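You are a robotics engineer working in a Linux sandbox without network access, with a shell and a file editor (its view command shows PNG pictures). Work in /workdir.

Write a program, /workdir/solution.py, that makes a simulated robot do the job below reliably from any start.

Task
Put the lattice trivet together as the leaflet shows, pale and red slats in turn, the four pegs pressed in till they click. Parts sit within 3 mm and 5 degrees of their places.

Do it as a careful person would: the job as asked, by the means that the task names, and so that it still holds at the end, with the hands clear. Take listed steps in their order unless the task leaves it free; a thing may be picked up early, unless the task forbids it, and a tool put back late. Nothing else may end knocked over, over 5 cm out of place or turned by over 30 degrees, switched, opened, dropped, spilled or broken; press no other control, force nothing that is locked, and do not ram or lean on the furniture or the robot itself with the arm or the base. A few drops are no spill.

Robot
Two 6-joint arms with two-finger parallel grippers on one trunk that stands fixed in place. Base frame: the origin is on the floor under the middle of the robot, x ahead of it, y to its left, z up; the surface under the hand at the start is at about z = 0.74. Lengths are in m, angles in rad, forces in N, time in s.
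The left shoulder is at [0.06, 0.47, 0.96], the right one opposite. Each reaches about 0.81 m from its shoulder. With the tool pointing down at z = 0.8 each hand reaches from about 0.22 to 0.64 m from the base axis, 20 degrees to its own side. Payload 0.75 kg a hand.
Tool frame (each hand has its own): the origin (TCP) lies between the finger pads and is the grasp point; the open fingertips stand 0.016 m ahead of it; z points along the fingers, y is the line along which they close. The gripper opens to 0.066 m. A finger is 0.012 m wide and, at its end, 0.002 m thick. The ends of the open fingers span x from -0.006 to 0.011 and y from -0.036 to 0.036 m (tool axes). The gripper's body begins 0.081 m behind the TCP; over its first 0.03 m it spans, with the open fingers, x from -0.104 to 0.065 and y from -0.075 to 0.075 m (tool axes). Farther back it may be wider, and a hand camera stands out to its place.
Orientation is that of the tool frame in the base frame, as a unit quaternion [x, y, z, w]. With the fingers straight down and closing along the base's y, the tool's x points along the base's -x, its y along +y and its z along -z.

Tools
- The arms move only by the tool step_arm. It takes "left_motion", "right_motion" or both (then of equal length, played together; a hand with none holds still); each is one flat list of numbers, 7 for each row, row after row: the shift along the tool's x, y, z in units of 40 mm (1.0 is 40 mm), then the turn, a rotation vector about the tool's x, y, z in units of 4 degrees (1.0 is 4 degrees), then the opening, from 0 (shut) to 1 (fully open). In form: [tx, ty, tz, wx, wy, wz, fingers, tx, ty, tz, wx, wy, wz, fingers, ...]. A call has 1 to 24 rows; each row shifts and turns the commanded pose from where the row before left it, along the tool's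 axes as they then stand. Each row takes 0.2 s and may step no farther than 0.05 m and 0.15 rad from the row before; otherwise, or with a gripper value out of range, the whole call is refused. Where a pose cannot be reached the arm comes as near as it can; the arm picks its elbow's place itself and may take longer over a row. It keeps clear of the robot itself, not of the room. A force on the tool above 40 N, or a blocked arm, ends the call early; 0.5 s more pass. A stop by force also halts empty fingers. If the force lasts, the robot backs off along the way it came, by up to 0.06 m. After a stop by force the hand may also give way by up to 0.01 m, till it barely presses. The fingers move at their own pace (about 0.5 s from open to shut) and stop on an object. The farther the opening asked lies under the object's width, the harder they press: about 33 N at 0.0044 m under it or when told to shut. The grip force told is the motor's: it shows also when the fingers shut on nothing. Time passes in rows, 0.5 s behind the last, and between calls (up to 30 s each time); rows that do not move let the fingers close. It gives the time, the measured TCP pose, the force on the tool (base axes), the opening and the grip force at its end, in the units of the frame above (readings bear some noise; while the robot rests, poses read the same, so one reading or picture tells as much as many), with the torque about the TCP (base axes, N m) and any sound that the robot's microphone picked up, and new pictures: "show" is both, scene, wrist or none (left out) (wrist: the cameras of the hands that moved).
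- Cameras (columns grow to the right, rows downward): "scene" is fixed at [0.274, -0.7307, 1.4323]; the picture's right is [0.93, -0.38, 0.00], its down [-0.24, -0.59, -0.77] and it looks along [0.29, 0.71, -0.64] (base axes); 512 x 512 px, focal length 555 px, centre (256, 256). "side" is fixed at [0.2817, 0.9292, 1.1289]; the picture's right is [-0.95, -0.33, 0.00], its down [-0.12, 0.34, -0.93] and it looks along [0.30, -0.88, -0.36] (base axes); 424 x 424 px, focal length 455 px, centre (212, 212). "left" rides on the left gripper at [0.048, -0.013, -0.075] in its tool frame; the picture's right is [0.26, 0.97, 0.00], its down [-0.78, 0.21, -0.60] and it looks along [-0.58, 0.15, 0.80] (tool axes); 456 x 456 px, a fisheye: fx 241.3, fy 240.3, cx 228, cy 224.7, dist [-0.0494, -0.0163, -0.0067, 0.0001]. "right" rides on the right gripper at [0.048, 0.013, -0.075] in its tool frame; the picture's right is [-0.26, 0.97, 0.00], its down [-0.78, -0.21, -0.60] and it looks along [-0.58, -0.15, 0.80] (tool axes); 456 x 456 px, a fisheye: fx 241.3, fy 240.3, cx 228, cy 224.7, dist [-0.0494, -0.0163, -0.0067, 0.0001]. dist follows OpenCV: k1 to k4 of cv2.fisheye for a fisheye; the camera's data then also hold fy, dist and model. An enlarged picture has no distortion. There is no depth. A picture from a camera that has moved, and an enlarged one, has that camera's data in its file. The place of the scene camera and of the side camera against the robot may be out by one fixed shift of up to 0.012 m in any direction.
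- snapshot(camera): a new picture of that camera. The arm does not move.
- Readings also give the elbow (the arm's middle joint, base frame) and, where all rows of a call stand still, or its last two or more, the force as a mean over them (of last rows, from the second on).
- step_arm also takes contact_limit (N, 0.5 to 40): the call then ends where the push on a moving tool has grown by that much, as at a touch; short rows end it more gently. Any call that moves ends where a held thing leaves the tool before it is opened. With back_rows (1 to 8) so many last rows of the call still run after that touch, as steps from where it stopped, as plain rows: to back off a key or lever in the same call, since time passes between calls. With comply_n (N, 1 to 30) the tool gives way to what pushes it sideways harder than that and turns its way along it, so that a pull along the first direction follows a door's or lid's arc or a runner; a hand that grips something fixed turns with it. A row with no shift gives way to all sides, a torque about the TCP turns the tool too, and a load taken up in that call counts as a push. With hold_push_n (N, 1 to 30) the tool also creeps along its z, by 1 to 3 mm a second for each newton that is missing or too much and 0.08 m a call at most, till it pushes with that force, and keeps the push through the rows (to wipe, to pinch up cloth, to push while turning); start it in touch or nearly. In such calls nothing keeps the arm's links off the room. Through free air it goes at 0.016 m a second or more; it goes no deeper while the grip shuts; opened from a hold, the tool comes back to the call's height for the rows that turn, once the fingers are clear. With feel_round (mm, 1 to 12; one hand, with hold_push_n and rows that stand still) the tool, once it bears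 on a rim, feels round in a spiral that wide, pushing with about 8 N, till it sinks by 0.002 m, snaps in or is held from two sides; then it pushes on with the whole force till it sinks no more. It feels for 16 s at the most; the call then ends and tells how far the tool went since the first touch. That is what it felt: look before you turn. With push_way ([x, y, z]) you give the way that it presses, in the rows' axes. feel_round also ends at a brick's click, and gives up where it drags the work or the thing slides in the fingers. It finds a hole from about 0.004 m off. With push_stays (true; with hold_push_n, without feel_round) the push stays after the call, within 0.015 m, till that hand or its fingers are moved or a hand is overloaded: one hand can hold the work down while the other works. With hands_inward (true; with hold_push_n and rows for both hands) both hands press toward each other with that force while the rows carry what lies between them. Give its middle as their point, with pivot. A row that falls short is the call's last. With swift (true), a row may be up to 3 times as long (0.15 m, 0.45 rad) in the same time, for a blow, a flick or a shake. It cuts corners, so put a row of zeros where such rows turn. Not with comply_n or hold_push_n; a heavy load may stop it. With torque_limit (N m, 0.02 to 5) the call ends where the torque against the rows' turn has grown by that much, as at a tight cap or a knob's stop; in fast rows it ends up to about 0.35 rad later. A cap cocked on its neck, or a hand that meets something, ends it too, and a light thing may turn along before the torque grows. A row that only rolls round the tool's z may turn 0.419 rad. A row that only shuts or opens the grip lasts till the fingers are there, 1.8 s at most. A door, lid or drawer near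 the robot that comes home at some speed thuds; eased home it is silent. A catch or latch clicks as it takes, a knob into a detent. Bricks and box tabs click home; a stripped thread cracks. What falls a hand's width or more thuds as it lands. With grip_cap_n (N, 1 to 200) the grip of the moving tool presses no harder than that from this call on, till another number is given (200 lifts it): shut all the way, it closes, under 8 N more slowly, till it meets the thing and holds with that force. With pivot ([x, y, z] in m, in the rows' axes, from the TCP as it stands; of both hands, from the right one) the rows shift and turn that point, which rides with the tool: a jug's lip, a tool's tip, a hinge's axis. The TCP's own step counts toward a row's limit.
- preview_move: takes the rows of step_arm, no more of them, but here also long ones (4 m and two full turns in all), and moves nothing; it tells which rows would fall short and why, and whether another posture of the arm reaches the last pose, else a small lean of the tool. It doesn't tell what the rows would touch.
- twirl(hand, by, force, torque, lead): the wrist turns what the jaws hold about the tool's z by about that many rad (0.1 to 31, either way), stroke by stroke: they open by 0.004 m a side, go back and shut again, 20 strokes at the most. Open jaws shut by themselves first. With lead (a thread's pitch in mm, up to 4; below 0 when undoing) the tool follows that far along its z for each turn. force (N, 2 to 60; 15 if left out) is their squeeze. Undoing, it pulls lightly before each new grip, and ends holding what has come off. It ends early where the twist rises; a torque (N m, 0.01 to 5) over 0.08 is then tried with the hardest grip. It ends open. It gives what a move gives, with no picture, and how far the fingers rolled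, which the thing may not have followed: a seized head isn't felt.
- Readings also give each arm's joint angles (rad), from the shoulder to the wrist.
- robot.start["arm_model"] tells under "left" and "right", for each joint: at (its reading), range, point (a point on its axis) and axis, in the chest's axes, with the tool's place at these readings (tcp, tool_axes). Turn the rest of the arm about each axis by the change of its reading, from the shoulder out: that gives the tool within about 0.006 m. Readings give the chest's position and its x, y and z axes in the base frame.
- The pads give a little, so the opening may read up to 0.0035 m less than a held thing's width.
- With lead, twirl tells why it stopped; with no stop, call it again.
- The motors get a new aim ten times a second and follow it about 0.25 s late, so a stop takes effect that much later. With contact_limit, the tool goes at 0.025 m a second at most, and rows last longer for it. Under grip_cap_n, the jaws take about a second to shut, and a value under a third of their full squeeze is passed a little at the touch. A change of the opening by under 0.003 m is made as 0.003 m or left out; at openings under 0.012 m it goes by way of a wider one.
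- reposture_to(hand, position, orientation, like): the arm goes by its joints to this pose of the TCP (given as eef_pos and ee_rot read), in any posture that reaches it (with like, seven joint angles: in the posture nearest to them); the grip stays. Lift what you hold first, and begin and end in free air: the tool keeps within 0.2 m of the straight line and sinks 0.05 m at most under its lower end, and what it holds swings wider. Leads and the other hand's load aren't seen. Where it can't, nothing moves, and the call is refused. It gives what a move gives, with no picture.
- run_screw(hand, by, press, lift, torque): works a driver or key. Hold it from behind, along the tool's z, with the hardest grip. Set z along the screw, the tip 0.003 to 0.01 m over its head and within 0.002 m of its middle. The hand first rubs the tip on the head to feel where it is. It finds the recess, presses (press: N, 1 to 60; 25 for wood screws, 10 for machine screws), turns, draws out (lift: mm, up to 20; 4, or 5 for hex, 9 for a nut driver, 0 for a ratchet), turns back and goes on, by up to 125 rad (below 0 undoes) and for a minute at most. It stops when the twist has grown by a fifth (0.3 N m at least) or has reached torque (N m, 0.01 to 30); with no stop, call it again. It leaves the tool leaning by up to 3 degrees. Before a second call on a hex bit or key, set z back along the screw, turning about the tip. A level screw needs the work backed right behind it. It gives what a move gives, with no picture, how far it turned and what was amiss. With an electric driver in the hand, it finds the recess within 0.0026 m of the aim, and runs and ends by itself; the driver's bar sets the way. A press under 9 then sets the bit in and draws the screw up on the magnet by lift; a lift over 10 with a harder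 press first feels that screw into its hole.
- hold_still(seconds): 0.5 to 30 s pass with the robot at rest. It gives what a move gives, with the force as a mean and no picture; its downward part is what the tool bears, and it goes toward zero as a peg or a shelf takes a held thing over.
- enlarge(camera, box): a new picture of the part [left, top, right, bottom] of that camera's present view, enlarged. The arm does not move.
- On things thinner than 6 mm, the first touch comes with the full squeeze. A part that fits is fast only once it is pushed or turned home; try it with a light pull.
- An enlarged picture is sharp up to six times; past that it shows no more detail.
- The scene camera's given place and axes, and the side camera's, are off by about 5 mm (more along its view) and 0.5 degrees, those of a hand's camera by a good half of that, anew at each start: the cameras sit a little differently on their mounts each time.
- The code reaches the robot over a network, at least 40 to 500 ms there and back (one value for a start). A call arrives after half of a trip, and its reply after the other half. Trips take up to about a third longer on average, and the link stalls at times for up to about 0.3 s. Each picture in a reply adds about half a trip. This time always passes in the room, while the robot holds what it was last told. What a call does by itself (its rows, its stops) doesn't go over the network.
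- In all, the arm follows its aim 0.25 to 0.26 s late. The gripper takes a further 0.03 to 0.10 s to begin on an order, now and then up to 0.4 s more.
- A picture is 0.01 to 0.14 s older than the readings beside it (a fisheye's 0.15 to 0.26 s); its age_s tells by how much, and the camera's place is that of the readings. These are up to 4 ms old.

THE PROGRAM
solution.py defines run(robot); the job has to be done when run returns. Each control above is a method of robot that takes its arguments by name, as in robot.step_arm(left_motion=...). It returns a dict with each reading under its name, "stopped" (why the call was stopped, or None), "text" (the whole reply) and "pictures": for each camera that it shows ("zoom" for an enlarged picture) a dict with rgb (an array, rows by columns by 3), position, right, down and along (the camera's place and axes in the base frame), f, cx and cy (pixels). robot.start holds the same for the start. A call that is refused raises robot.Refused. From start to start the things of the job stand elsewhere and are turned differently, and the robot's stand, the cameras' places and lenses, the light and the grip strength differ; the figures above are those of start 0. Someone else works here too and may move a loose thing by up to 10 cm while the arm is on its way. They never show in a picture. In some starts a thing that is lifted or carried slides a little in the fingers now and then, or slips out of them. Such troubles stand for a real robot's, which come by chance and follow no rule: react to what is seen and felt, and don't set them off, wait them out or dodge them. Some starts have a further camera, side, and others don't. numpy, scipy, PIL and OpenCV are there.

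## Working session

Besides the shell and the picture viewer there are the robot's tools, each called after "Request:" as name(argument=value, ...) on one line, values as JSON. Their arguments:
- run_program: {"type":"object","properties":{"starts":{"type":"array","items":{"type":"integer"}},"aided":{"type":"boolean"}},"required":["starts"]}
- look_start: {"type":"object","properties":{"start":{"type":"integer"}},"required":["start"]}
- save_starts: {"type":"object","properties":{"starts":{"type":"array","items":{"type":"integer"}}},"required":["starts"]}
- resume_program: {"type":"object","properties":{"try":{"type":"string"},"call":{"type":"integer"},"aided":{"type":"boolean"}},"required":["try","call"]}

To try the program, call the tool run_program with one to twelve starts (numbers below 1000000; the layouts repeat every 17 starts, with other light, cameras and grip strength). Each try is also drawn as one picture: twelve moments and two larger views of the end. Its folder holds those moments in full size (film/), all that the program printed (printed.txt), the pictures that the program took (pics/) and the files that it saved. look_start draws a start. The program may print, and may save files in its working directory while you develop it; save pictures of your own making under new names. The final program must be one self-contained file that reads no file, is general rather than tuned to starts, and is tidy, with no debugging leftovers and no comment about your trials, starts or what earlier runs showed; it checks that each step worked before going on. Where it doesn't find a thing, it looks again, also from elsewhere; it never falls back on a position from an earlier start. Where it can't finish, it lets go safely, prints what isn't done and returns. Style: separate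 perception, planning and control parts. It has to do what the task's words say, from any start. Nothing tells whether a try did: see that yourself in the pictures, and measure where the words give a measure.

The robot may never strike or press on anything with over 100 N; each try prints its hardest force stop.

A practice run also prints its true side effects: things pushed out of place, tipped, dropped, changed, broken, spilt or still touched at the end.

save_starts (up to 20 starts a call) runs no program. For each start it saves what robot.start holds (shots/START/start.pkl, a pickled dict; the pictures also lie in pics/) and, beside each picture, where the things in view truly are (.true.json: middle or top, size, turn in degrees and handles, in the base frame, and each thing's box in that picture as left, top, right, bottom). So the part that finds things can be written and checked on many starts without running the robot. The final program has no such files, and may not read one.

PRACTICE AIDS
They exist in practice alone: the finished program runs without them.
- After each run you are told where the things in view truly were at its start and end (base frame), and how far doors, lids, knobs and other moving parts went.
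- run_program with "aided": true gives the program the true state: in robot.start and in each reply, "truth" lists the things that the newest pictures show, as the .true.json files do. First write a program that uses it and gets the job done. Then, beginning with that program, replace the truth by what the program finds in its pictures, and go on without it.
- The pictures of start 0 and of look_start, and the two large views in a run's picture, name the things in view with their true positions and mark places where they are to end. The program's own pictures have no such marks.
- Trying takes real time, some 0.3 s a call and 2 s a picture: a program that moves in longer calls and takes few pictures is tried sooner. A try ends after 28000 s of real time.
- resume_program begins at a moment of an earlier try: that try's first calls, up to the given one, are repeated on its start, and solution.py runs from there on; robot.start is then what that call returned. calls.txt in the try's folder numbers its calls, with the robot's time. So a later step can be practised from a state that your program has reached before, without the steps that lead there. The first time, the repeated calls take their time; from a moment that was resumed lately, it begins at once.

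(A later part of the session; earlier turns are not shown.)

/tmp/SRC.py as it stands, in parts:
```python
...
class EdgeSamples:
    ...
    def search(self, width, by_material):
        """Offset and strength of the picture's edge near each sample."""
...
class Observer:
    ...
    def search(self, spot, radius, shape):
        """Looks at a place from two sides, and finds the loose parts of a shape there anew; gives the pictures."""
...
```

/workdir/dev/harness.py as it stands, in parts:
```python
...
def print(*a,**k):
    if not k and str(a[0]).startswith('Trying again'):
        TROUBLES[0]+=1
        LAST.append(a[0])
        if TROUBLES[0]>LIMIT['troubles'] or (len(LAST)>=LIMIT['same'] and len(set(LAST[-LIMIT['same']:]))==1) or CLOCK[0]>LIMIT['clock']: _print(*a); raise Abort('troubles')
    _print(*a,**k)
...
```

```bash
cd /workdir; cat > dev/pg.py <<'E'
import re,sys,glob,numpy as np
np.set_printoptions(precision=1,suppress=True)
def vec(s): return np.array([float(x) for x in s.split()])
for f in sorted(sum([glob.glob(f'/workdir/runs/{r}_start*/notes.txt') for r in sys.argv[1:]],[])):
    seat={}; cur=None
    def flush():
        if cur: print(f.split('/')[-2],*cur)
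    for l in open(f):
        m=re.search(r'seat (8|9) [\d.]+ [\d.]+ \[(.*?)\]',l)
        if m: seat[m[1]]=vec(m[2])[2:5]
        m=re.search(r'fit peg (\d+) \S+ (\w+) (\S+)',l)
        if m: flush(); cur=[m[1],m[2][0],int(float(m[3])),'seat',seat.get('8' if int(m[1])<12 else '9')]
        m=re.search(r'endbar \d (\S+) (\S+) \[(.*?)\]',l)
        if m and cur: cur+=['trk',m[1][1:4],m[2][1:4],vec(m[3])[2:5]]
        m=re.search(r'probe \[(.*?)\]',l)
        if m and cur: cur.append(vec(m[1])[2])
        if 'snap' in l and cur: cur.append('SNAP')
        if 'TROUBLE' in l and cur: cur.append('T'); flush(); cur=None
    flush()
E
python3 dev/pg.py 039 040 043
```

```text
039_start1 11 l 59 seat [-0.4  0.6 -0.1] SNAP
039_start1 13 l 60 seat [7.6 0.7 0.8] SNAP
039_start1 10 r 6 seat [ 1.6  0.8 -0.3] SNAP
039_start1 12 r 168 seat [ 2.2 -0.   0.2] T
039_start1 12 l 46 seat [ 2.2 -0.   0.2] SNAP
039_start10 11 l 58 seat [ 0.6 -3.  -2.3] SNAP
039_start10 10 r 6 seat [25.5 -0.  -1.1] SNAP
039_start10 13 r 42 seat [ 1.9  0.2 -0.7]
039_start10 12 r 38 seat [ 1.9  0.2 -0.7] SNAP T
039_start10 13 l 59 seat [ 3.9  0.3 -0.7]
039_start10 13 l 78 seat [ 3.9  0.3 -0.7] T
039_start10 13 l 48 seat [ 3.9  0.3 -0.7]
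039_start10 13 l 50 seat [ 3.9  0.3 -0.7] T
039_start10 13 r 42 seat [ 3.9  0.3 -0.7] T
039_start10 13 l 6 seat [ 3.9  0.3 -0.7] SNAP
039_start11 11 l 26 seat [ 4.6 -1.7  0.1] SNAP
039_start11 13 l 46 seat [-2.7 -1.9 -0.2] SNAP T
039_start11 10 l 57 seat [5.5 0.4 0.3] SNAP
039_start11 12 l 56 seat [-2.7 -1.5 -0.6]
039_start11 12 l 64 seat [-2.7 -1.5 -0.6] T
039_start11 12 l 55 seat [-2.7 -1.5 -0.6]
039_start11 12 l 57 seat [-2.7 -1.5 -0.6]
039_start14 11 l 58 seat [-0.2 -0.7 -0.5] SNAP
039_start14 10 l 40 seat [12.1 -0.3  0.2] SNAP
039_start14 12 r 25 seat [ 2.7  0.1 -0.7] T
039_start2 11 l 61 seat [14.8 -1.1 -1.9] SNAP T
039_start2 10 r 18 seat [25.5  0.4 -2.1] SNAP
039_start2 12 r 28 seat [ 2.6 -0.1 -1.6]
039_start2 12 r 41 seat [ 2.6 -0.1 -1.6] T
039_start2 12 r 43 seat [ 2.6 -0.1 -1.6] SNAP T
039_start2 13 l 3 seat [-11.2   0.6  -0.2] SNAP
039_start3 11 l 49 seat [ 2.7 -0.8 -1.6]
039_start3 11 l 31 seat [ 2.7 -0.8 -1.6] T
039_start3 11 l 59 seat [ 2.7 -0.8 -1.6] SNAP
039_start3 12 r 6 seat [ 0.4  1.8 -0.5] SNAP
039_start3 10 l 2 seat [ 5.3  0.9 -0.6] SNAP T
039_start4 11 l 59 seat [ 6.9  0.3 -1.1] SNAP
039_start4 10 l 58 seat [12.7 -0.2 -0.6] SNAP
039_start4 12 l 62 seat [1.8 0.1 0.5] SNAP T
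039_start4 13 l 56 seat [ 5.6 -0.5 -0. ]
039_start4 13 l 76 seat [ 5.6 -0.5 -0. ] T
039_start4 13 l 44 seat [ 5.6 -0.5 -0. ]
039_start4 13 l 45 seat [ 5.6 -0.5 -0. ] T
039_start4 13 l 58 seat [ 5.6 -0.5 -0. ]
039_start4 13 l 58 seat [ 5.6 -0.5 -0. ] T
039_start5 13 l 56 seat [-2.3 -3.9  0.6] SNAP T
039_start6 11 l 61 seat [ 5.7 -0.7 -0.8] SNAP
039_start6 12 r 6 seat [ 4.8 -0.3 -0.1]
039_start6 12 r 12 seat [ 4.8 -0.3 -0.1] SNAP T
039_start6 10 l 54 seat [19.8 -0.3 -1. ] SNAP
039_start6 13 l 17 seat [-3.8  1.5 -0.5] SNAP
039_start8 12 l 49 seat [11.7  0.2  0.1] SNAP T
039_start8 13 l 54 seat [5.7 1.1 0.4] SNAP
039_start8 10 l 36 seat [-6.3  1.1 -0.5]
039_start8 10 l 35 seat [-6.3  1.1 -0.5] T
039_start8 10 l 37 seat [-6.3  1.1 -0.5]
039_start8 10 l 43 seat [-6.3  1.1 -0.5] T
039_start8 10 l 48 seat [-6.3  1.1 -0.5]
039_start8 10 l 48 seat [-6.3  1.1 -0.5] T
043_start7 11 l 61 seat [-1.4  0.8  0.9] trk .63 .47 [-2.5 -2.   0.6] 5.0 5.1 4.8 4.1 4.6 6.9 4.7 4.9
043_start7 10 l 65 seat [-1.4  0.8  0.9] T
043_start7 11 l 60 seat [ 2.7 -0.2 -0.2] trk .62 .47 [-0.8 -1.6  0.4] 4.7 4.6 4.8 4.5 4.8 6.2 5.0 5.5
043_start7 10 l 64 seat [ 2.7 -0.2 -0.2] T
043_start7 11 l 38 seat [ 1.1  2.7 -0.1] trk .51 .40 [ 7.6  2.9 -0.1] 6.3 5.4 6.8 5.6 2.4 SNAP T
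043_start7 12 r 6 seat [-4.1 -0.1 -0.6] trk .60 .44 [-4.4 -0.4 -1.1] 2.8 SNAP
043_start7 10 r 12 seat [-0.4  0.5  0.3] trk .50 .53 [-1.6  0.7  0.7] 7.6 5.2 5.1 5.1 4.1 SNAP T
043_start7 13 l 59 seat [-0.1  0.1 -0.7] trk .70 .74 [-0.8 -0.3 -0.2] 5.1 2.3 SNAP
```

```bash
cd /workdir; ls /tmp/src_* -d; ls runs/039_start1 | grep -v pkl; grep -n "def enter_peg" -A32 /tmp/src_0800/p6_skills.py | head -70; grep -nE "fit peg|aim|stage|bar \[|touch \[|snap|TROUBLE|closely" runs/039_start8/notes.txt | sed -n '/fit peg/,$p' | cut -c1-150 | head -60
```

```text
/tmp/src_0620
/tmp/src_0800
calls.txt
film
film.png
notes.txt
pics
printed.txt
solution.py
texts.txt
360:    def enter_peg(self, arm, step, place):
361-        """Lowers the held peg through the end bar into the frame's hole; tells whether it got there."""
362-        hole = self.scene.hole_for(step)
363-        self.scene.fitted[BAR_OF[step]].inspected = False
364-        lookouts = plan_lookouts(self.other(arm), arm, hole + 0.004 * Z, self.scene.things())
365-        for _ in range(3):
366-            peg = self.aim_peg(arm, lookouts, hole)
367-            if peg is None:
368-                break
369-            upright = plan_upright(arm.tool, peg, np.zeros(3))
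370-            arm.settle(shift(hole + 0.003 * Z) @ upright)
371-            arm.line(shift(hole - 0.006 * Z) @ upright, SLOW)
372-            note('bar', ((arm.tool - upright)[:3, 3] - hole) * 1000, arm.force)
373-            if arm.tool[2, 3] - upright[2, 3] < hole[2] - 0.003:
374-                return self.feel_for_hole(arm, shift(tip_of(place)) @ upright, plan_probes(self.scene, step))
375-            arm.line(shift(0.02 * Z) @ arm.tool, 2 * SLOW)
376-            self.check_load(arm)
377-        return False
378-
379-    def fit(self, arm, steps):
380-        """Sets the load into the place of one of these steps, and gives that step."""
381-        scene, shape = self.scene, arm.load.shape
382-        enter = {PEG: self.enter_peg, END_BAR: self.lay_end_bar}.get(shape, self.enter_bar)
383-        for _ in range(4):
384-            cost, step, place = plan_fitting(arm, scene, steps)
385-            note('fit', shape.name, step, cost, arm.side, np.arccos(-(place @ inverse(arm.load.pose))[2, 2].clip(-1, 1)) / DEG)
386-            if not np.isfinite(cost):
387-                break
388-            place = inverse(scene.frame.pose) @ place
389-            aside = -0.04 * np.sign(place[0, 3]) * X * (shape is END_BAR)
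390-            self.hover_at_frame(arm, shift(HOVER * Z + aside) @ place @ inverse(arm.load.pose))
391-            if enter(arm, step, scene.frame.pose @ place):
392-                self.release(arm)
331:#518  fit peg 12 0.044 left 49.925
333:#522 [n110] closely 0.800 0.447 [-17.6 -96.3 -20.2   0.7  -0.2   1.8]
341:#527  aim [-0.8 -1.   5.6] [-0.7  0.3] [-1.  0. -1.]
344:#530  bar [-0.8 -0.  -5.1] [-3.4  1.9  1.4]
351:#541  touch [ 1.2  0.5 10.3] [-1.3  1.4 -0.2]
356:#546     reply ['heard: snap']
370:#571  TROUBLE the fingers missed their hold 
381:#588 [n124] closely 0.724 0.610 [ 1.4 10.1 -2.  -0.3  0.2 -0.9]
382:#588  fit peg 13 0.062 left 54.613
384:#593 [n126] closely 0.854 0.619 [-0.7  3.6  1.1  0.1 -0.1 -0.2]
395:#601  aim [-2.2 -1.7  5.1] [-0.8  0.4] [-2.3 -1.  -1.2]
404:#607  aim [-0.1  0.6  6.1] [-0.6  0.3] [-2.5 -1.2 -1.2]
408:#611  bar [-1.4  2.6 -6.5] [-3.9  4.   2.1]
415:#622  touch [ 0.8 -2.7 11.6] [ 1.1 -0.7  2.7]
424:#631     reply ['heard: snap']
437:#651 [n137] closely 0.769 0.414 [-16.   92.8 -13.7   0.3  -0.2  -1.2]
438:#651  fit peg 10 0.044 left 36.718
440:#655 [n139] closely 0.803 0.419 [-4.8  3.4 -3.6  0.  -0.1 -0.1]
449:#661  aim [-2.6 -5.4  7.5] [2.4 0.8] [-2.6 -4.7  0.8]
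457:#666  aim [-0.7  0.1  5.7] [-0.7 -0.5] [-3.1 -5.1  1. ]
460:#669  bar [ 0.9 -1.5  3. ] [-4.5  5.5 10.6]
462:#672 [n146] closely 0.718 0.430 [-4.3  1.6 -3.1  0.1 -0.1 -0.4]
472:#679  aim [-0.6 -2.5  3.1] [ 0.9 -0. ] [ 0.6 -4.3 -1.6]
479:#683  aim [-1.1 -0.3  6.3] [ 1.7 -0. ] [-0.6 -4.8 -1.2]
482:#686  bar [ 0.6 -0.3  1.3] [-3.8  3.8  7.9]
484:#689 [n152] closely 0.806 0.395 [-3.2 -0.8 -2.4  0.1 -0.  -0.2]
492:#694  aim [-2.7 -5.   6.1] [-1.1 -0.6] [-2.9 -5.   0.1]
499:#698  aim [-0.2 -0.   6. ] [-1.1 -0.2] [-3.3 -5.1  0.7]
501:#700  bar [ 1.2 -3.   3.2] [-5.4  7.4  9. ]
503:#703 [n158] closely 0.684 0.417 [-4.8  7.6 -3.6  0.2 -0.2 -0.7]
504:#704  fit peg 10 0.047 left 35.874
506:#710 [n160] closely 0.728 0.406 [-3.  -4.1 -2.2  0.   0.  -0. ]
516:#717  aim [ 0.9 -4.4  4.7] [-0.6 -0.5] [ 0.5 -4.5 -0.7]
525:#723  aim [-1.1 -0.3  3.9] [-0.2  0.5] [ 0.3 -5.9 -0.6]
527:#725  bar [ 2.6 -1.2  2.9] [-3.4  5.2  9.8]
529:#728 [n167] closely 0.415 0.406 [ 3.1 85.  -4.1 -0.  -0.1 -2.2]
536:#732  aim [ 0.5 -2.   6.3] [ 0.6 -0.4] [ 0.7 -2.6  0.3]
544:#737  aim [ 6.4 -5.   6.2] [-0.8 -0.1] [ 7.1 -7.9  0.4]
553:#743  aim [-10.2   8.9   3.6] [0.3 0.2] [-1.5  1.7 -0.6]
560:#747  aim [ 0.6 -3.7  4.2] [ 1.4 -0.2] [-0.8 -2.2 -1.5]
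565:#752  bar [ 2.3 -2.9  3.2] [ 2.5 -1.6  8.2]
567:#755 [n177] closely 0.441 0.407 [ 9.3 -4.1 -3.8  0.3 -0.1 -0.9]
574:#759  aim [ 6.9 -6.8  6. ] [-0.4 -0.1] [ 7.4 -7.   0.3]
580:#762  aim [-8.8 10.3  4.8] [-0.5 -0.6] [-1.6  3.5 -0.8]
589:#768  aim [ 7.  -5.2  6.4] [-0.5 -0.6] [ 5.  -2.3 -0.2]
596:#772  aim [-8.1 12.5  6.3] [-0.6 -0.1] [-3.8 10.3 -1.2]
601:#777  bar [ 1.1 -2.   3.7] [ 1.2 -2.5  8.2]
603:#780 [n187] closely 0.472 0.391 [  1.7 -12.7  -1.4   0.2   0.   -0.5]
604:#781  TROUBLE the peg does not go into its place 
615:#806 [n192] closely 0.884 0.557 [ 15.3  26.1 -11.5  -1.    0.4   0.2]
616:#806  fit peg 10 0.040 left 37.317
618:#810 [n194] closely 0.808 0.558 [-1.2  4.6  0.9  0.1 -0.1 -0.3]
629:#818  aim [-0.7 10.   4.9] [-0.1 -0.6] [-3.7  9.5 -1.6]
638:#824  aim [0.  0.4 6.4] [-0.3 -0.7] [-4.   9.7 -1.3]
643:#829  bar [-0.6  0.3 -7.3] [-0.4  0.5  2.1]
648:#838 [n201] closely 0.827 0.570 [-7.8 32.8  6.  -0.4 -0.1 -0. ]
657:#844  aim [-5.4  8.9  5. ] [-0.3 -0.4] [-5.7  8.5 -1.1]
664:#848  aim [-0.2 -0.9  6.6] [-0.5 -0.1] [-6.   8.3 -1.1]
669:#853  bar [-0.7  0.8 -7.9] [-4.6  4.5  2.5]
674:#862 [n207] closely 0.836 0.584 [-3.7 43.4  3.3 -0.4 -0.1 -0.2]
```

```bash
cd /workdir; grep -n "def enter_peg" -A36 runs/039_start8/solution.py | tail -27; for s in 1 2 4 6 10; do echo == $s; grep -E "fit peg|  bar \[|#[0-9]+  [a-z]* *\[.*\] \[|touch \[|snap|TROUBLE" runs/039_start$s/notes.txt | sed -n '/fit peg/,$p' | grep -vE "ease|aim|push|close_on|search" | awk '{$1="";print}' | cut -c1-60 | tr '\n' '|' | sed 's/fit peg/\n/g' | cut -c1-330; echo; done
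```

```text
2254-            arm.line(shift(hole - 0.006 * Z) @ upright, SLOW)
2255-            note('bar', ((arm.tool - upright)[:3, 3] - hole) * 1000, arm.force)
2256-            for sway in (0, 0.0012, 0.0024) * int(arm.tool[2, 3] - upright[2, 3] < hole[2] - 0.003):
2257-                ways = turn(np.outer(np.arange(5) * np.pi / 2, Z)) @ X * sway if sway else [0.007 * Z]
2258-                arm.follow(arm.kinematics.joints(shift(rest - 0.001 * Z + np.vstack([ways, 0 * Z])) @ upright), SLOW)
2259-                note('frame', sway, ((arm.tool - upright)[:3, 3] - rest) * 1000, arm.force)
2260-                if arm.tool[2, 3] - upright[2, 3] < rest[2] + 0.003:
2261-                    return True
2262-            arm.line(shift((hole[2] + 0.02 + upright[2, 3] - arm.tool[2, 3]) * Z) @ arm.tool, 2 * SLOW)
2263-            self.check_load(arm)
2264-        return False
2265-
2266-    def fit(self, arm, steps):
2267-        """Sets the load into the place of one of these steps, and gives that step."""
2268-        scene, shape = self.scene, arm.load.shape
2269-        for attempt in range(2 if shape is PEG else 5):
2270-            cost, step, place = plan_fitting(arm, scene, steps)
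2271-            note('fit', shape.name, step, cost, arm.side, np.arccos(-(place @ inverse(arm.load.pose))[2, 2].clip(-1, 1)) / DEG)
2272-            if not np.isfinite(cost):
2273-                break
2274-            place = inverse(scene.frame.pose) @ place
2275-            aside = -0.04 * np.sign(place[0, 3]) * X * (shape is END_BAR)
2276-            self.hover_at_frame(arm, shift(HOVER * Z + aside) @ place @ inverse(arm.load.pose))
2277-            place, sway = scene.frame.pose @ place, 1 + 0.4 * attempt
2278-            if self.enter_peg(arm, step) if shape is PEG else self.enter_bar(arm, step, place, sway):
2279-                self.release(arm)
2280-                scene.fitted[step] = Thing(*STEPS[step])
== 1
 
 11 0.083 left 59.007| bar [-1. 0.5 -5. ] [-2.1 2.9 3.2]| touch [ 0. -0.6 11.3] [-0.5 2. 0.1]| reply ['heard: snap']| 
 13 0.175 left 60.584| bar [-1.3 1. -8.5] [-7. 4.8 3.7]| touch [-0.2 -1.5 13.8] [ 2.4 -2.6 2. ]| reply ['heard: snap']| 
 10 0.122 right 6.003| bar [ 0.1 -0.8 -3.6] [-1.7 -1.9 2.9]| touch [ 0.5 1.5 10.4] [0.1 2. 0.7]| reply ['heard: snap']| 
 12 inf right 168.292| TROUBLE the peg does not go into its place| 
 12 0.348 left 46.487| bar [-1.3 1.4 -9.5] [-3.7 3.8 2. ]| touch [ 1.1 0.2 11.5] [-2. -0.8 0.9]| reply ['heard: snap']|

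== 2
 
 11 0.071 left 61.454| bar [ 0.2 -0.9 -5.5] [0.9 0. 1.8]| touch [ 1. -1.5 11.3] [-0.2 0.9 0.7]| reply ['heard: snap']| TROUBLE the peg has left the left hand| drag [ 3.1 5.7 -0.3 3.9 -5.7 0. ] [ 4.9 -10.3 -6.5] None| 
 10 0.372 right 18.338| bar [ 2.5 3.6 -0.1] [ 1.4 3.3 10.4]| bar [-1.8 -0. -5.5] [-0.2 0.7 1.2]| touch [ 0.3 0.9 11.6] [-0.5 -3.5 -0.8]| reply ['heard: snap']| 
 12 1.733 right 28.186| bar [-0.6 1.6 -2.6] [-0.4 -0.9 1.1]| bar [-1.8 -1.9 -6.9] [-3.7 -5.3 1.7]| bar [ 0.8 1.6 -3.3] [-2.5 -2.4 1.5]| 
 12 0.031 right 41.136| bar [ 0.2 0.5 -4.7] [0.6 0.3 2.1]| bar [ 1.9 1.3 -0.5] [-1.3 -2. 5.4]| bar [-0.4 -0.1 -5.5] [-1.6 -1.4 2.7]| TROUBLE the peg does not go into its place| 
 12 0.249 right 43.124| bar [-2.4 -1.6 -9.8] [-5.3 -8.1 2. ]| touch [ 1. -1.8 12.2] [-1.9 2.3 2.6]| reply ['heard: snap']| TROUBLE the fingers missed their hold| 
 13 0.007 left 3.361| bar [-1.1 0.8 -7.9] [-6. 3.4 2.4]| touch [ 1.3 -0.1 14.6] [-3.2 2.6 0.3]| reply ['heard: snap']|

== 4
 
 11 0.089 left 59.045| bar [ 0.1 0.6 -5.8] [-5.9 3.6 2.8]| touch [ 0.3 -0.3 11.3] [-2. 1.2 -0.2]| reply ['heard: snap']| 
 10 0.136 left 58.142| bar [-0.8 0.5 -5.1] [-1.6 2.8 2.6]| touch [-0.7 -1. 11.4] [-0.9 3.2 0. ]| reply ['heard: snap']| 
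 12 0.407 left 62.296| bar [ 0.4 1.3 -5.3] [-2.9 9.2 4. ]| bar [ 0.5 -0.1 -4. ] [-2.1 7.7 3. ]| bar [-0.3 1. -6.4] [-2.8 7.4 3.1]| touch [ 0.2 1.8 12.3] [-1.9 -0.6 0.8]| reply ['heard: snap']| TROUBLE the peg is not where it was| 
 13 0.332 left 56.027| bar [-0.9 1.2 -6.4] [-5.9 5.3 2.9]| bar [-1.2 -0.5 -6.1] [-6.4 6.2 3.9]| bar [-0.4 1.2 -6.2] [-6.1 5.6 4.6]| 
 13 inf left 76.233| TROUBLE the peg does not go into its place| 
 13 0.214 left 44.080| bar [ 0.8 -0.6 -6.7] [ 0.8 -3.1 2.1]| bar [-0.3 -0.5 -2.7] [-5.1 6.1 1.8]| bar [ -0.9 0.9 -10.3] [ 1.6 -0.9 2.5]| 
 13 0.248 left 45.566| bar [-0.8 -0.1 -6.7] [0. 0.5 1.8]| bar [ 0.7 -1.9 3. ] [-1.4 4.4 5.2]| bar [ 1.3 -2.8 3.2] [-5.7 9.8 7.7]| TROUBLE the peg does not go into its place| 
 13 0.434 left 58.674| 
 13 0.413 left 58.771| bar [ 3.1 -1.8 -0.3] [-5.7 5.2 5.3]| TROUBLE the peg does not go into its place|

== 6
 
 11 0.098 left 61.965| bar [ 0.7 -0.2 -5.9] [-5.3 2.9 1.2]| touch [ 0.9 -1. 10.5] [-1.3 1.3 0.4]| reply ['heard: snap']| 
 12 0.000 right 6.134| bar [ 0.2 -0.9 -4.2] [1.8 2.3 2.5]| bar [3.2 2.3 0.1] [ 4.3 2.3 11.8]| bar [ 1.3 0.7 -1.6] [0.5 1.2 9.9]| 
 12 0.001 right 12.401| bar [-0.6 -0.1 -5. ] [0.8 1.1 3.7]| touch [ 0.3 1.1 12.4] [-3.5 -1.7 1.4]| reply ['heard: snap']| TROUBLE no way to hand the peg over| 
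 10 0.116 left 54.355| bar [ 0.6 -0.4 -5.4] [-3.4 5.8 2.2]| touch [-1.4 -1.1 10.9] [ 0.3 -0.7 0.9]| reply ['heard: snap']| 
 13 1.718 left 17.155| bar [ 1.4 0.3 -7.4] [ 3.1 -3.3 2.2]| touch [-1.4 0.7 12.6] [ 0.7 -0.2 0.4]| reply ['heard: snap']|

== 10
 
 11 0.082 left 58.794| bar [ 1.1 -0.6 -6.3] [-5.2 6. 2.5]| touch [ 1.3 -1. 12.1] [-0.7 3.7 0.5]| reply ['heard: snap']| 
 10 0.001 right 6.296| bar [-0.4 0.2 -5.9] [0. 1. 2.8]| touch [-0. -0.4 12.4] [-1.2 -3.4 -0.3]| reply ['heard: snap']| 
 13 0.051 right 42.418| bar [-1.3 -0.6 -7.1] [ 0.1 -1.4 2.2]| bar [-0.3 -0.8 -6. ] [-0.5 -0.4 2.7]| bar [ 0. -0.2 -6.1] [-5.8 -6.2 3.5]| 
 12 0.076 right 38.147| bar [ 1.3 0.3 -5.2] [-1.8 -2.3 2.3]| touch [ 2. 1.7 11.8] [-2.2 -2.2 0.8]| reply ['heard: snap']| TROUBLE the peg can't be gripped where it lies| TROUBLE the peg can't be gripped where it lies| 
 13 0.164 left 59.556| bar [ 1. -0.2 -5.7] [-4.1 3.6 2.2]| bar [ 1. 0.1 -5.2] [-6.1 4.9 4.4]| bar [-0.2 0.2 -6. ] [-5.2 3.9 3.9]| 
 13 inf left 78.616| TROUBLE the peg does not go into its place| 
 13 0.114 left 48.814| bar [ 1.4 -1.9 -1.4] [-2.3 1.2 3.3]| bar [ 0.1 -0.2 -4.3] [ 0.6 -2.5 1.8]| bar [-0.1 -0.8 -5.5] [-2.8 2.7 2.6]| 
 13 0.148 left 50.506| TROUBLE the left arm was stopped on its way: stopped in row| TROUBLE the fingers missed their hold| 
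 13 0.242 right 42.654| TROUBLE the frame has been moved| 
 13 0.002 left 6.368| bar [ 0.1 0. -5.1] [ 1.6 -0.1 1.7]| touch [-0.1 -0.7 14. ] [-2.2 1.2 -0.9]| reply ['heard: snap']|
```

```bash
cd /workdir; cat runs/039_start*/notes.txt | grep -E "  bar \[|  frame (0|0\.00[0-9]) \[|snap" | python3 -c "
import sys,re
out=[]
for l in sys.stdin:
    if 'bar [' in l: out.append('')
    elif 'snap' in l: out[-1]+='S'
    else: out[-1]+=re.search(r'\[(.*?)\]',l)[1].split()[2]+' '
print(' | '.join(o for o in out if o))"; sed -n '/def plan_press/,/^def plan_handover/p' src/p4_plan.py
```

```text
3.6 2.9 S | 3.4 2.9 S | 2. S | 2. S | 1.1 S | 3.2 1.8 S | 7.7 6.1 4.8  | 6.9 6.5 6.  | 7.1 4.6 4.3  | 5.4 4.7 2.8 S | 6.9 6.5 6.  | 6.4 5.9 5.6  | 6.8 6.4 6.2  | 7.2 6.5 5.  | 6.2 4.3 4.  | 2.3 S | 2.9 S | 7. 6.9 6.8  | 2.4 S | 3.5 2.7 S | 7. 7.4 7.4  | 7.7 8.2 7.  | 7.2 6.6 7.2  | 7.1 7.1 4.6  | 6.9 3.1 2.7  | 2. S | 3.1 2.2 S | -0.9  | 1.8 S | 2. S | 7.1 7.2 7.5  | 7.2 7.2 7.  | 7.7 7.1 7.2  | 7.8 7.4 6.9  | 3.5 1.9 S | 3.6 2.4 S | 2.5 S | 5.2 5.5 5.  | 3.9 2.8 S | 3. 2. S | 1.2 S | 2.4 S | 5.5 5. 3.4  | 4.5 3.9 3.1  | 4.7 2.3 S | 5.8 4.2 3.8  | 6.9 6.6 6.5  | 11.5 11.9 12.  | 5.3 5.1 5.5  | 5.1 5.3 5.2  | 5.3 5.9 5.6  | 5.1 2.9 S | 1.7 S | 4.8 4.2 3.8  | 6.7 3.7 2.9 S | 3.2 1.9 S | 5.3 1.9 S | 2.4 S | 3. S | 4.7 4.8 4.8  | 4.7 6.5 5.9  | 5.1 5.2 5.1  | 5.2 5.1 5.4 
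def plan_press(arms, scene, step):
    """The arm, and the pose in the frame's frame, in which its shut fingertips lie on a seated peg."""
    top = apply(scene.frame.pose @ STEPS[step][1], np.array([PEG.bounds[1, 2] * Z]))
    touch = plan_touch(arms, top, [thing for thing in scene.things() if norm(thing.position - top[0]) > 0.02])
    if not touch:
        raise Trouble("no way to press the peg")
    return touch[0], inverse(scene.frame.pose) @ touch[1][0]


def meeting_tools(arm):
    """Poses in which an arm can hold a part out to the other one."""
    heading, lean, roll = combinations(np.arange(-60, 61, 20), np.arange(15, 91, 15), np.arange(18) * 20)
    turns = spin(Z, (heading + 90 * arm.kinematics.sign) * DEG) @ spin(Y, -lean * DEG) @ DOWN @ spin(Z, roll * DEG)
    tools = np.vstack([shift(MEETING_SPOT + rise * Z) @ turns for rise in (-0.03, 0.04)])
    costs = strain(arm, tools) + 3 * (tools[:, 2, 3] - MEETING_SPOT[2])
    return tools[costs < 0.6], costs[costs < 0.6]


def plan_handover(giver, taker, load, width, scene, onward, twice=True):
```

```bash
cd /workdir; sed -n 181,210p runs/043_start7/notes.txt | cut -c1-260; sed -n '/^def laid_down/,$p' src/p2x_find.py; grep -n "_MATCH" src/p2_picture.py | head -3; sed -n '/^def likely_poses/,/^def widths_from/p;/^def plainness/,/^def fit_resting/p' src/p2_picture.py
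```

```text
#653  TROUBLE the end bar does not lie in its place 
#659 [n132] search [287.5   7.4 760. ] 0.050 []
#659 [n133] search [287.5   7.4 760. ] 0.050 []
#659  boards []
#665 [n134] search [287.5   7.4 760. ] 0.140 [('end bar', array([381., 164., 739.]), 93, 0.6, 0.54)]
#665 [n135] search [287.5   7.4 760. ] 0.140 [('end bar', array([381., 164., 739.]), 93, 0.6, 0.54)]
#665  drags 0.256 0 False
#665  == checkpoint [8] clock 1435 cpu 67
#672 [n136] search [381.2 163.7 760. ] 0.045 []
#672 [n137] search [381.2 163.7 760. ] 0.045 []
#672  TROUBLE no end bar is in sight 
#672  drags 0.256 0 False
#672  == checkpoint [8] clock 1457 cpu 75
#709 [n149] survey
#709 [n150] locate (array([396.6, -60.8, 765.3]), np.float64(-33.48248711906898), np.float64(0.6742974940704569))
#709  found [('peg', 739, 301, 748, 78, 0.5), ('peg', 593, 55, 749, 76, 0.63), ('peg', 484, 339, 750, 78, 0.56), ('peg', 358, 180, 751, 76, 0.6)]
#717 [n151] search [381.9 166.3 760. ] 0.045 []
#717 [n152] search [381.9 166.3 760. ] 0.045 []
#724 [n153] search [281.7  23.5 760. ] 0.045 [('end bar', array([290.,  16., 770.]), 2, 0.43, 0.77)]
#724 [n154] search [281.7  23.5 760. ] 0.045 [('end bar', array([290.,  16., 770.]), 2, 0.43, 0.77)]
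#724  PICK end bar left [290.3  16.2 770.4] 0.966 0.028 0.028 18.204 [-42.   -0.   28.4]
#727 [n155] pick end bar 0.013 0.479 0.375 [  1.3  -7.4   6.1  -6.8 -27.6  -1.1]
#727  TROUBLE the end bar is not where it was 
#733 [n156] search [290.3  16.2 760. ] 0.050 [('end bar', array([290.,  16., 770.]), 2, 0.48, 0.75)]
#733 [n157] search [290.3  16.2 760. ] 0.050 [('end bar', array([290.,  16., 770.]), 2, 0.48, 0.75)]
#733  boards []
#733  drags 0.276 0 False
#733  == checkpoint [8] clock 1589 cpu 113
#733  PICK end bar left [290.3  16.1 770.3] 1.288 0.028 0.028 2.884 [74.5 -0.  12.5]
#736 [n158] pick end bar 0.488 0.535 0.448 [ 0.8  3.5  4.3 -0.   0.2 -0.3]
def laid_down(shape, where, face, supports):
    """How a bar comes to rest at a level place when it is rolled by so many quarter turns."""
    along = np.linspace(-0.49, 0.49, 24) * shape.size[0]
    height, width = shape.size[2 - face % 2], shape.size[1 + face % 2]
    heights = ground(apply(where, along[:, None, None] * X + np.outer([-0.2, 0.2], width * Y)), supports).max(1)
    near, far = combinations(np.arange(12), np.arange(12, 24))
    slopes = (heights[far] - heights[near]) / (along[far] - along[near])
    middles = heights[near] - slopes * along[near]
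    best = np.argmax(middles - 1e-5 * np.abs(slopes))
    return (flat_pose(*where[:2, 3], middles[best], yaw_of(where)) @ spin(Y, -np.arctan(slopes[best]))
            @ shift(height / 2 * Z) @ spin(X, face * np.pi / 2))


def peg_laid_down(spot, heading, supports):
    """How a peg lies with its head at a spot and its shaft pointing back from a heading."""
    where = flat_pose(*spot[:2], 0, heading)
    head, tip = ground(apply(where, np.outer([-0.003, -0.029], X)), supports)
    tilt = PEG_LYING + np.clip((tip - head) / 0.027, -0.6, 0.6)
    return shift((head + 0.009 * np.sin(tilt) + PEG.HEAD / 2 * np.abs(np.cos(tilt))) * Z) @ where @ spin(Y, tilt)


def fit_loose(pictures, guess, around):
    """Fits a part whose rest is only roughly known."""
    tilt, yaw = (0.1, 0.2) if guess.shape is PEG else (0.03, 0.06)
    part = fit_edges(pictures, guess, 5, (tilt, tilt, yaw, 0.006, 0.006, 0.003), around)
    part.score *= colour_match(pictures, part) * plainness(pictures, part, around)
    return part


def peg_at(pictures, spot, supports, around):
    """The peg whose head lies near a spot, whichever way it points; on the holder it mostly stands."""
    height = ground(spot[None], supports)[0]
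    on_holder = ground(square(spot, 0.004), [thing for thing in supports if thing.shape is HOLDER]).max()
    upright = flat_pose(*spot[:2], max(height, on_holder) + PEG.HEAD / 2, 0) @ spin(Y, np.pi * (on_holder == TABLE))
    views = best_views(pictures, square(upright[:3, 3], 0.02))
    slips = flat_pose(*combinations(*[np.arange(-4, 5) * 0.002] * 2), 0, 0)
    rests = [upright] + [peg_laid_down(spot, heading, supports) for heading in np.arange(24) * 15 * DEG]
    starts = [best_pose(views, Thing(PEG, rest), slips @ rest, around) for rest in rests]
    starts = [start for _, start in starts[:1] + sorted(starts[1:], key=lambda start: -start[0])[:3]]
    fits = [fit_loose(views, Thing(PEG, start), around) for start in starts]
    for fit, start in zip(fits, starts):
        fit.score *= np.exp(-(max(abs(fit.position[2] - start[2, 3]) - 0.004, 0) / 0.006) ** 2)
        if fit is not fits[0] and fit.position[2] > TABLE + 0.04:
            fit.score *= 0.7
    return max(fits, key=lambda fit: merit(fit) * max(fit.evidence, MM) ** 0.3)


def find_pegs(pictures, cue, holds, supports, around, count):
    cue, spots = np.clip(cue, 0, 0.8), []
    for outline, yaws in (([(0, 0.008, 0.008)], [0]), ([(0, 0.006, 0.009), (-0.018, 0.012, 0.004)], np.arange(24) * 15 * DEG)):
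        for x, y, _ in find_outline(cue, holds, [outline], 0.006, yaws, 0.12, count + 3, 0.012):
            if all(norm(spot - (x, y, 0)) > 0.005 for spot in spots):
                spots.append(np.array([x, y, 0]))
    return [peg_at(pictures, spot, supports, around) for spot in spots]


def find_bars(shape, pictures, cue, holds, supports, around, count):
    """Bars that stand or lie; the frame, which is full of their likes, gets few of the tries."""
    half = shape.size[0] / 2
    outlines = [[(0, half, width)] for width in {RUNNER: [0.008], END_BAR: [0.013]}.get(shape, [0.008, 0.013])]
    yaws = np.linspace(0, np.pi, int(300 * half), endpoint=False)
    along, across, twist = combinations(np.arange(-8, 9) * 0.002, np.arange(-5, 6) * 0.002, np.arange(-3, 4) * 0.003)
    slips = flat_pose(along, across, 0, twist / half)
    found, tries = [], {False: count + 6, True: 4}
    for x, y, yaw in find_outline(np.clip(cue, -0.15, 0.4), holds, outlines, 0.012, yaws, 0.02, 50, 0.016):
        level, fits = flat_pose(x, y, 0, yaw), []
        sure = [part for part in found if merit(part) > 0.5]
        on_frame = any(distance_from(thing, np.array([x, y, TABLE])) < 0.005 for thing in supports if thing.shape is FRAME)
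        if len(sure) >= count or not tries[on_frame]:
            continue
        if any((np.abs(apply(inverse(level), part.position[None])[0, :2]) < (half, 0.012)).all() for part in sure):
            continue
        for face in range(2 if shape is END_BAR else 4):
            guess = Thing(shape, laid_down(shape, level, face, supports))
            views = best_views(pictures, guess.points)
            fits += [fit_loose(views, Thing(shape, start), around) for start in
                     likely_poses(views[0], guess, level @ slips @ inverse(level) @ guess.pose, 2, around)]
        found = distinct(sorted(found + sorted(fits, key=merit)[-1:], key=merit, reverse=True))
        tries[on_frame] -= 1
    return found


def merit(part):
    return part.score * part.match


def credit(part, scene):
    """How likely a find is real; parts seldom stray far from the boards, pegs from their holder."""
    homes = [thing for thing in scene.fixtures if thing.shape is (HOLDER if part.shape is PEG else BOARD)]
    away = min(distance_from(home, part.position) for home in homes)
    return (merit(part) + 0.2 * part.match) * (1 - 0.4 * np.clip(away / 0.15 - 1, 0, 1))


def overlaps(part, other):
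    """Whether two finds take up much the same room."""
    inside = box_distance(apply(inverse(other.pose), part.points), other.shape.bounds) < 0.003
    return inside.mean() > 0.3


def distinct(parts, others=()):
    """Those of the parts that overlap neither an earlier one nor the others."""
    kept = []
    for part in parts:
        if not any(overlaps(part, other) for other in [*others, *kept]):
            kept.append(part)
    return kept


def is_sure(part, close):
    """Whether a find can be relied on; a close look asks less of its colours."""
    return merit(part) > (0.27 if part.shape is PEG else 0.28 if close and part.match > SURE_MATCH else 0.42)


def find_parts(pictures, scene, shapes, region=True):
    """The parts of these shapes that are missing from the scene, as far as they show in a region of the map.

    Gives those that are sure, and hunches that would need a closer look.
    """
    around, points = scene.things(), map_points(TABLE)
    clutter = [thing for thing in around if thing.shape is LEAFLET or thing.shape.material == "cloth"]
    supports = [thing for thing in around if thing not in clutter + scene.loose]
    boards = np.float32(ground(points, [thing for thing in supports if thing.shape is BOARD]))
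    heights = np.maximum(ground(points, supports), cv2.blur(cv2.dilate(boards, disc(0.06)), (25, 25)))
    colours, holds = from_above(pictures, heights + 0.010)
    holds *= ~footprints(clutter + [TRUNK], 0.012) & region
    found, hunches = [], []
    for shape in shapes:
        count = scene.missing(shape)
        cue, free = cue_of(colours, shape.material), holds * ~footprints(scene.loose + found, 0.003)
        finder = find_pegs if shape is PEG else functools.partial(find_bars, shape)
        parts = finder(pictures, cue, free, supports, around + found, count) if count else []
        parts = distinct(sorted(parts, key=lambda part: -credit(part, scene)), found + scene.parts())
        found += [part for part in parts if is_sure(part, region is not True)][:count]
        hunches += parts
    return found, [hunch for hunch in hunches if distinct([hunch], found)]


262:FAIR_MATCH, SURE_MATCH = 0.42, 0.5
343:        if frame.seen > 0.3 and (frame.match > SURE_MATCH if steps else frame.score > 0.6):
def likely_poses(picture, guess, poses, count, around=()):
    """Those of many poses near a guess whose edges agree best with a picture, and differ."""
    edges = EdgeSamples(picture, guess.shape, guess.pose, around)
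    pixels, strengths, some = agreement(edges, poses)
    scores, chosen = strengths @ edges.directions()[1][some], []
    while len(chosen) < count and len(edges.points):
        best = np.argmax(scores)
        chosen.append(poses[best])
        scores[norm(pixels - pixels[best]).max(1) < 5] = -np.inf
    return chosen


def best_pose(pictures, guess, poses, around=()):
    """The one of many poses near a guess at which the most edge shows in all pictures, and how much."""
    scores = np.zeros(len(poses))
    for picture in pictures:
        edges = EdgeSamples(picture, guess.shape, guess.pose, around)
        _, strengths, some = agreement(edges, poses)
        scores += (strengths - 0.1) @ edges.lengths[some] * some.step
    return scores.max(), poses[np.argmax(scores)]


def widths_from(pixels):
def plainness(pictures, part, around):
    """How free a bar's faces are of edges that cross them, as notches do where the part's pose has none."""
    shape, crossed, total = part.shape, 0, 1e-9
    (half, side, top), shares = shape.bounds[1], np.linspace(-0.6, 0.6, 4)
    ring = [(0, way * side, share * top) for way in (-1, 1) for share in shares]
    ring += [(0, share * side, way * top) for way in (-1, 1) for share in shares]
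    lines = np.array(ring)[:, None] + np.outer(np.arange(2 * MM - half, half - 2 * MM, MM), X)
    points = lines.reshape(-1, 3)
    for picture in pictures * (shape is not PEG):
        edges = EdgeSamples(picture, shape, part.pose, around)
        seen = np.abs(first_hit(edges.eye, points, shape.boxes) - 1) < 1e-3
        seen[seen] = picture.shows(apply(part.pose, points[seen]), around)
        slope, weights = edges.foreign_slope(lines)
        weights = weights * seen.reshape(weights.shape)
        crossed, total = crossed + (weights * slope ** 4 / (slope ** 4 + 0.07 ** 4)).sum(), total + weights.sum()
    return np.exp(-3 * max(crossed / total - 0.02, 0))


def fit_resting(picture, guess, around):
```

```bash
cd /workdir; rm -rf /tmp/src_1100; cp -r src /tmp/src_1100; cat dev/ed.py; sed -n 58,200p dev/lib.py | grep -n "def " ; cat build.py; grep -n "LEVEL_SPREAD" src/*.py | cut -c1-120
```

```text
def sub(p,*pairs):
    p='/workdir/'+p; s=open(p).read()
    for a,b in pairs:
        if isinstance(a,tuple):
            i=s.index(a[0]); j=s.index(a[1],i) if a[1] else len(s); s=s[:i]+b+s[j:]
        else:
            assert a in s,a; s=s.replace(a,b)
    open(p,'w').write(s)
1:def load_cal(s):
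7:def shot_truth(s):
12:def top_view(sc,extra=(),scale=1):
21:    def __init__(s,d):
23:def unpack(d):
26:def checkpoint(*a): pass
27:def load_cp(path):
30:        def persistent_load(s,k): return SHAPES[k[1]] if k[0]=='shape' else link if k[0]=='link' else globals()[k[1]]
32:def noted(run,n):
35:def moves(run):
import sys,glob
parts=sorted(glob.glob('/workdir/src/p*.py'))
def source(): return ''.join(open(f).read() for f in parts)
if __name__=='__main__':
    s=source()
    for f in sys.argv[1:]: s+='\n\n'+open(f).read()
    open('/workdir/solution.py','w').write(s.rstrip('\n')+'\n')
src/p2_picture.py:263:LEVEL_SPREAD = (1e-4, 1e-4, 0.02, 0.004, 0.004, 1e-5)
src/p2_picture.py:460:    fits = [fit_edges([picture], Thing(END_BAR, start), 2.5, LEVEL_SPREAD, around, by_material=Fal
src/p2x_find.py:87:        boards.append(fit_edges(views, start, 4, LEVEL_SPREAD, by_material=False))
src/p2x_find.py:98:        fits += [fit_edges(views, Thing(HOLDER, start), 2, LEVEL_SPREAD, by_material=False)
```

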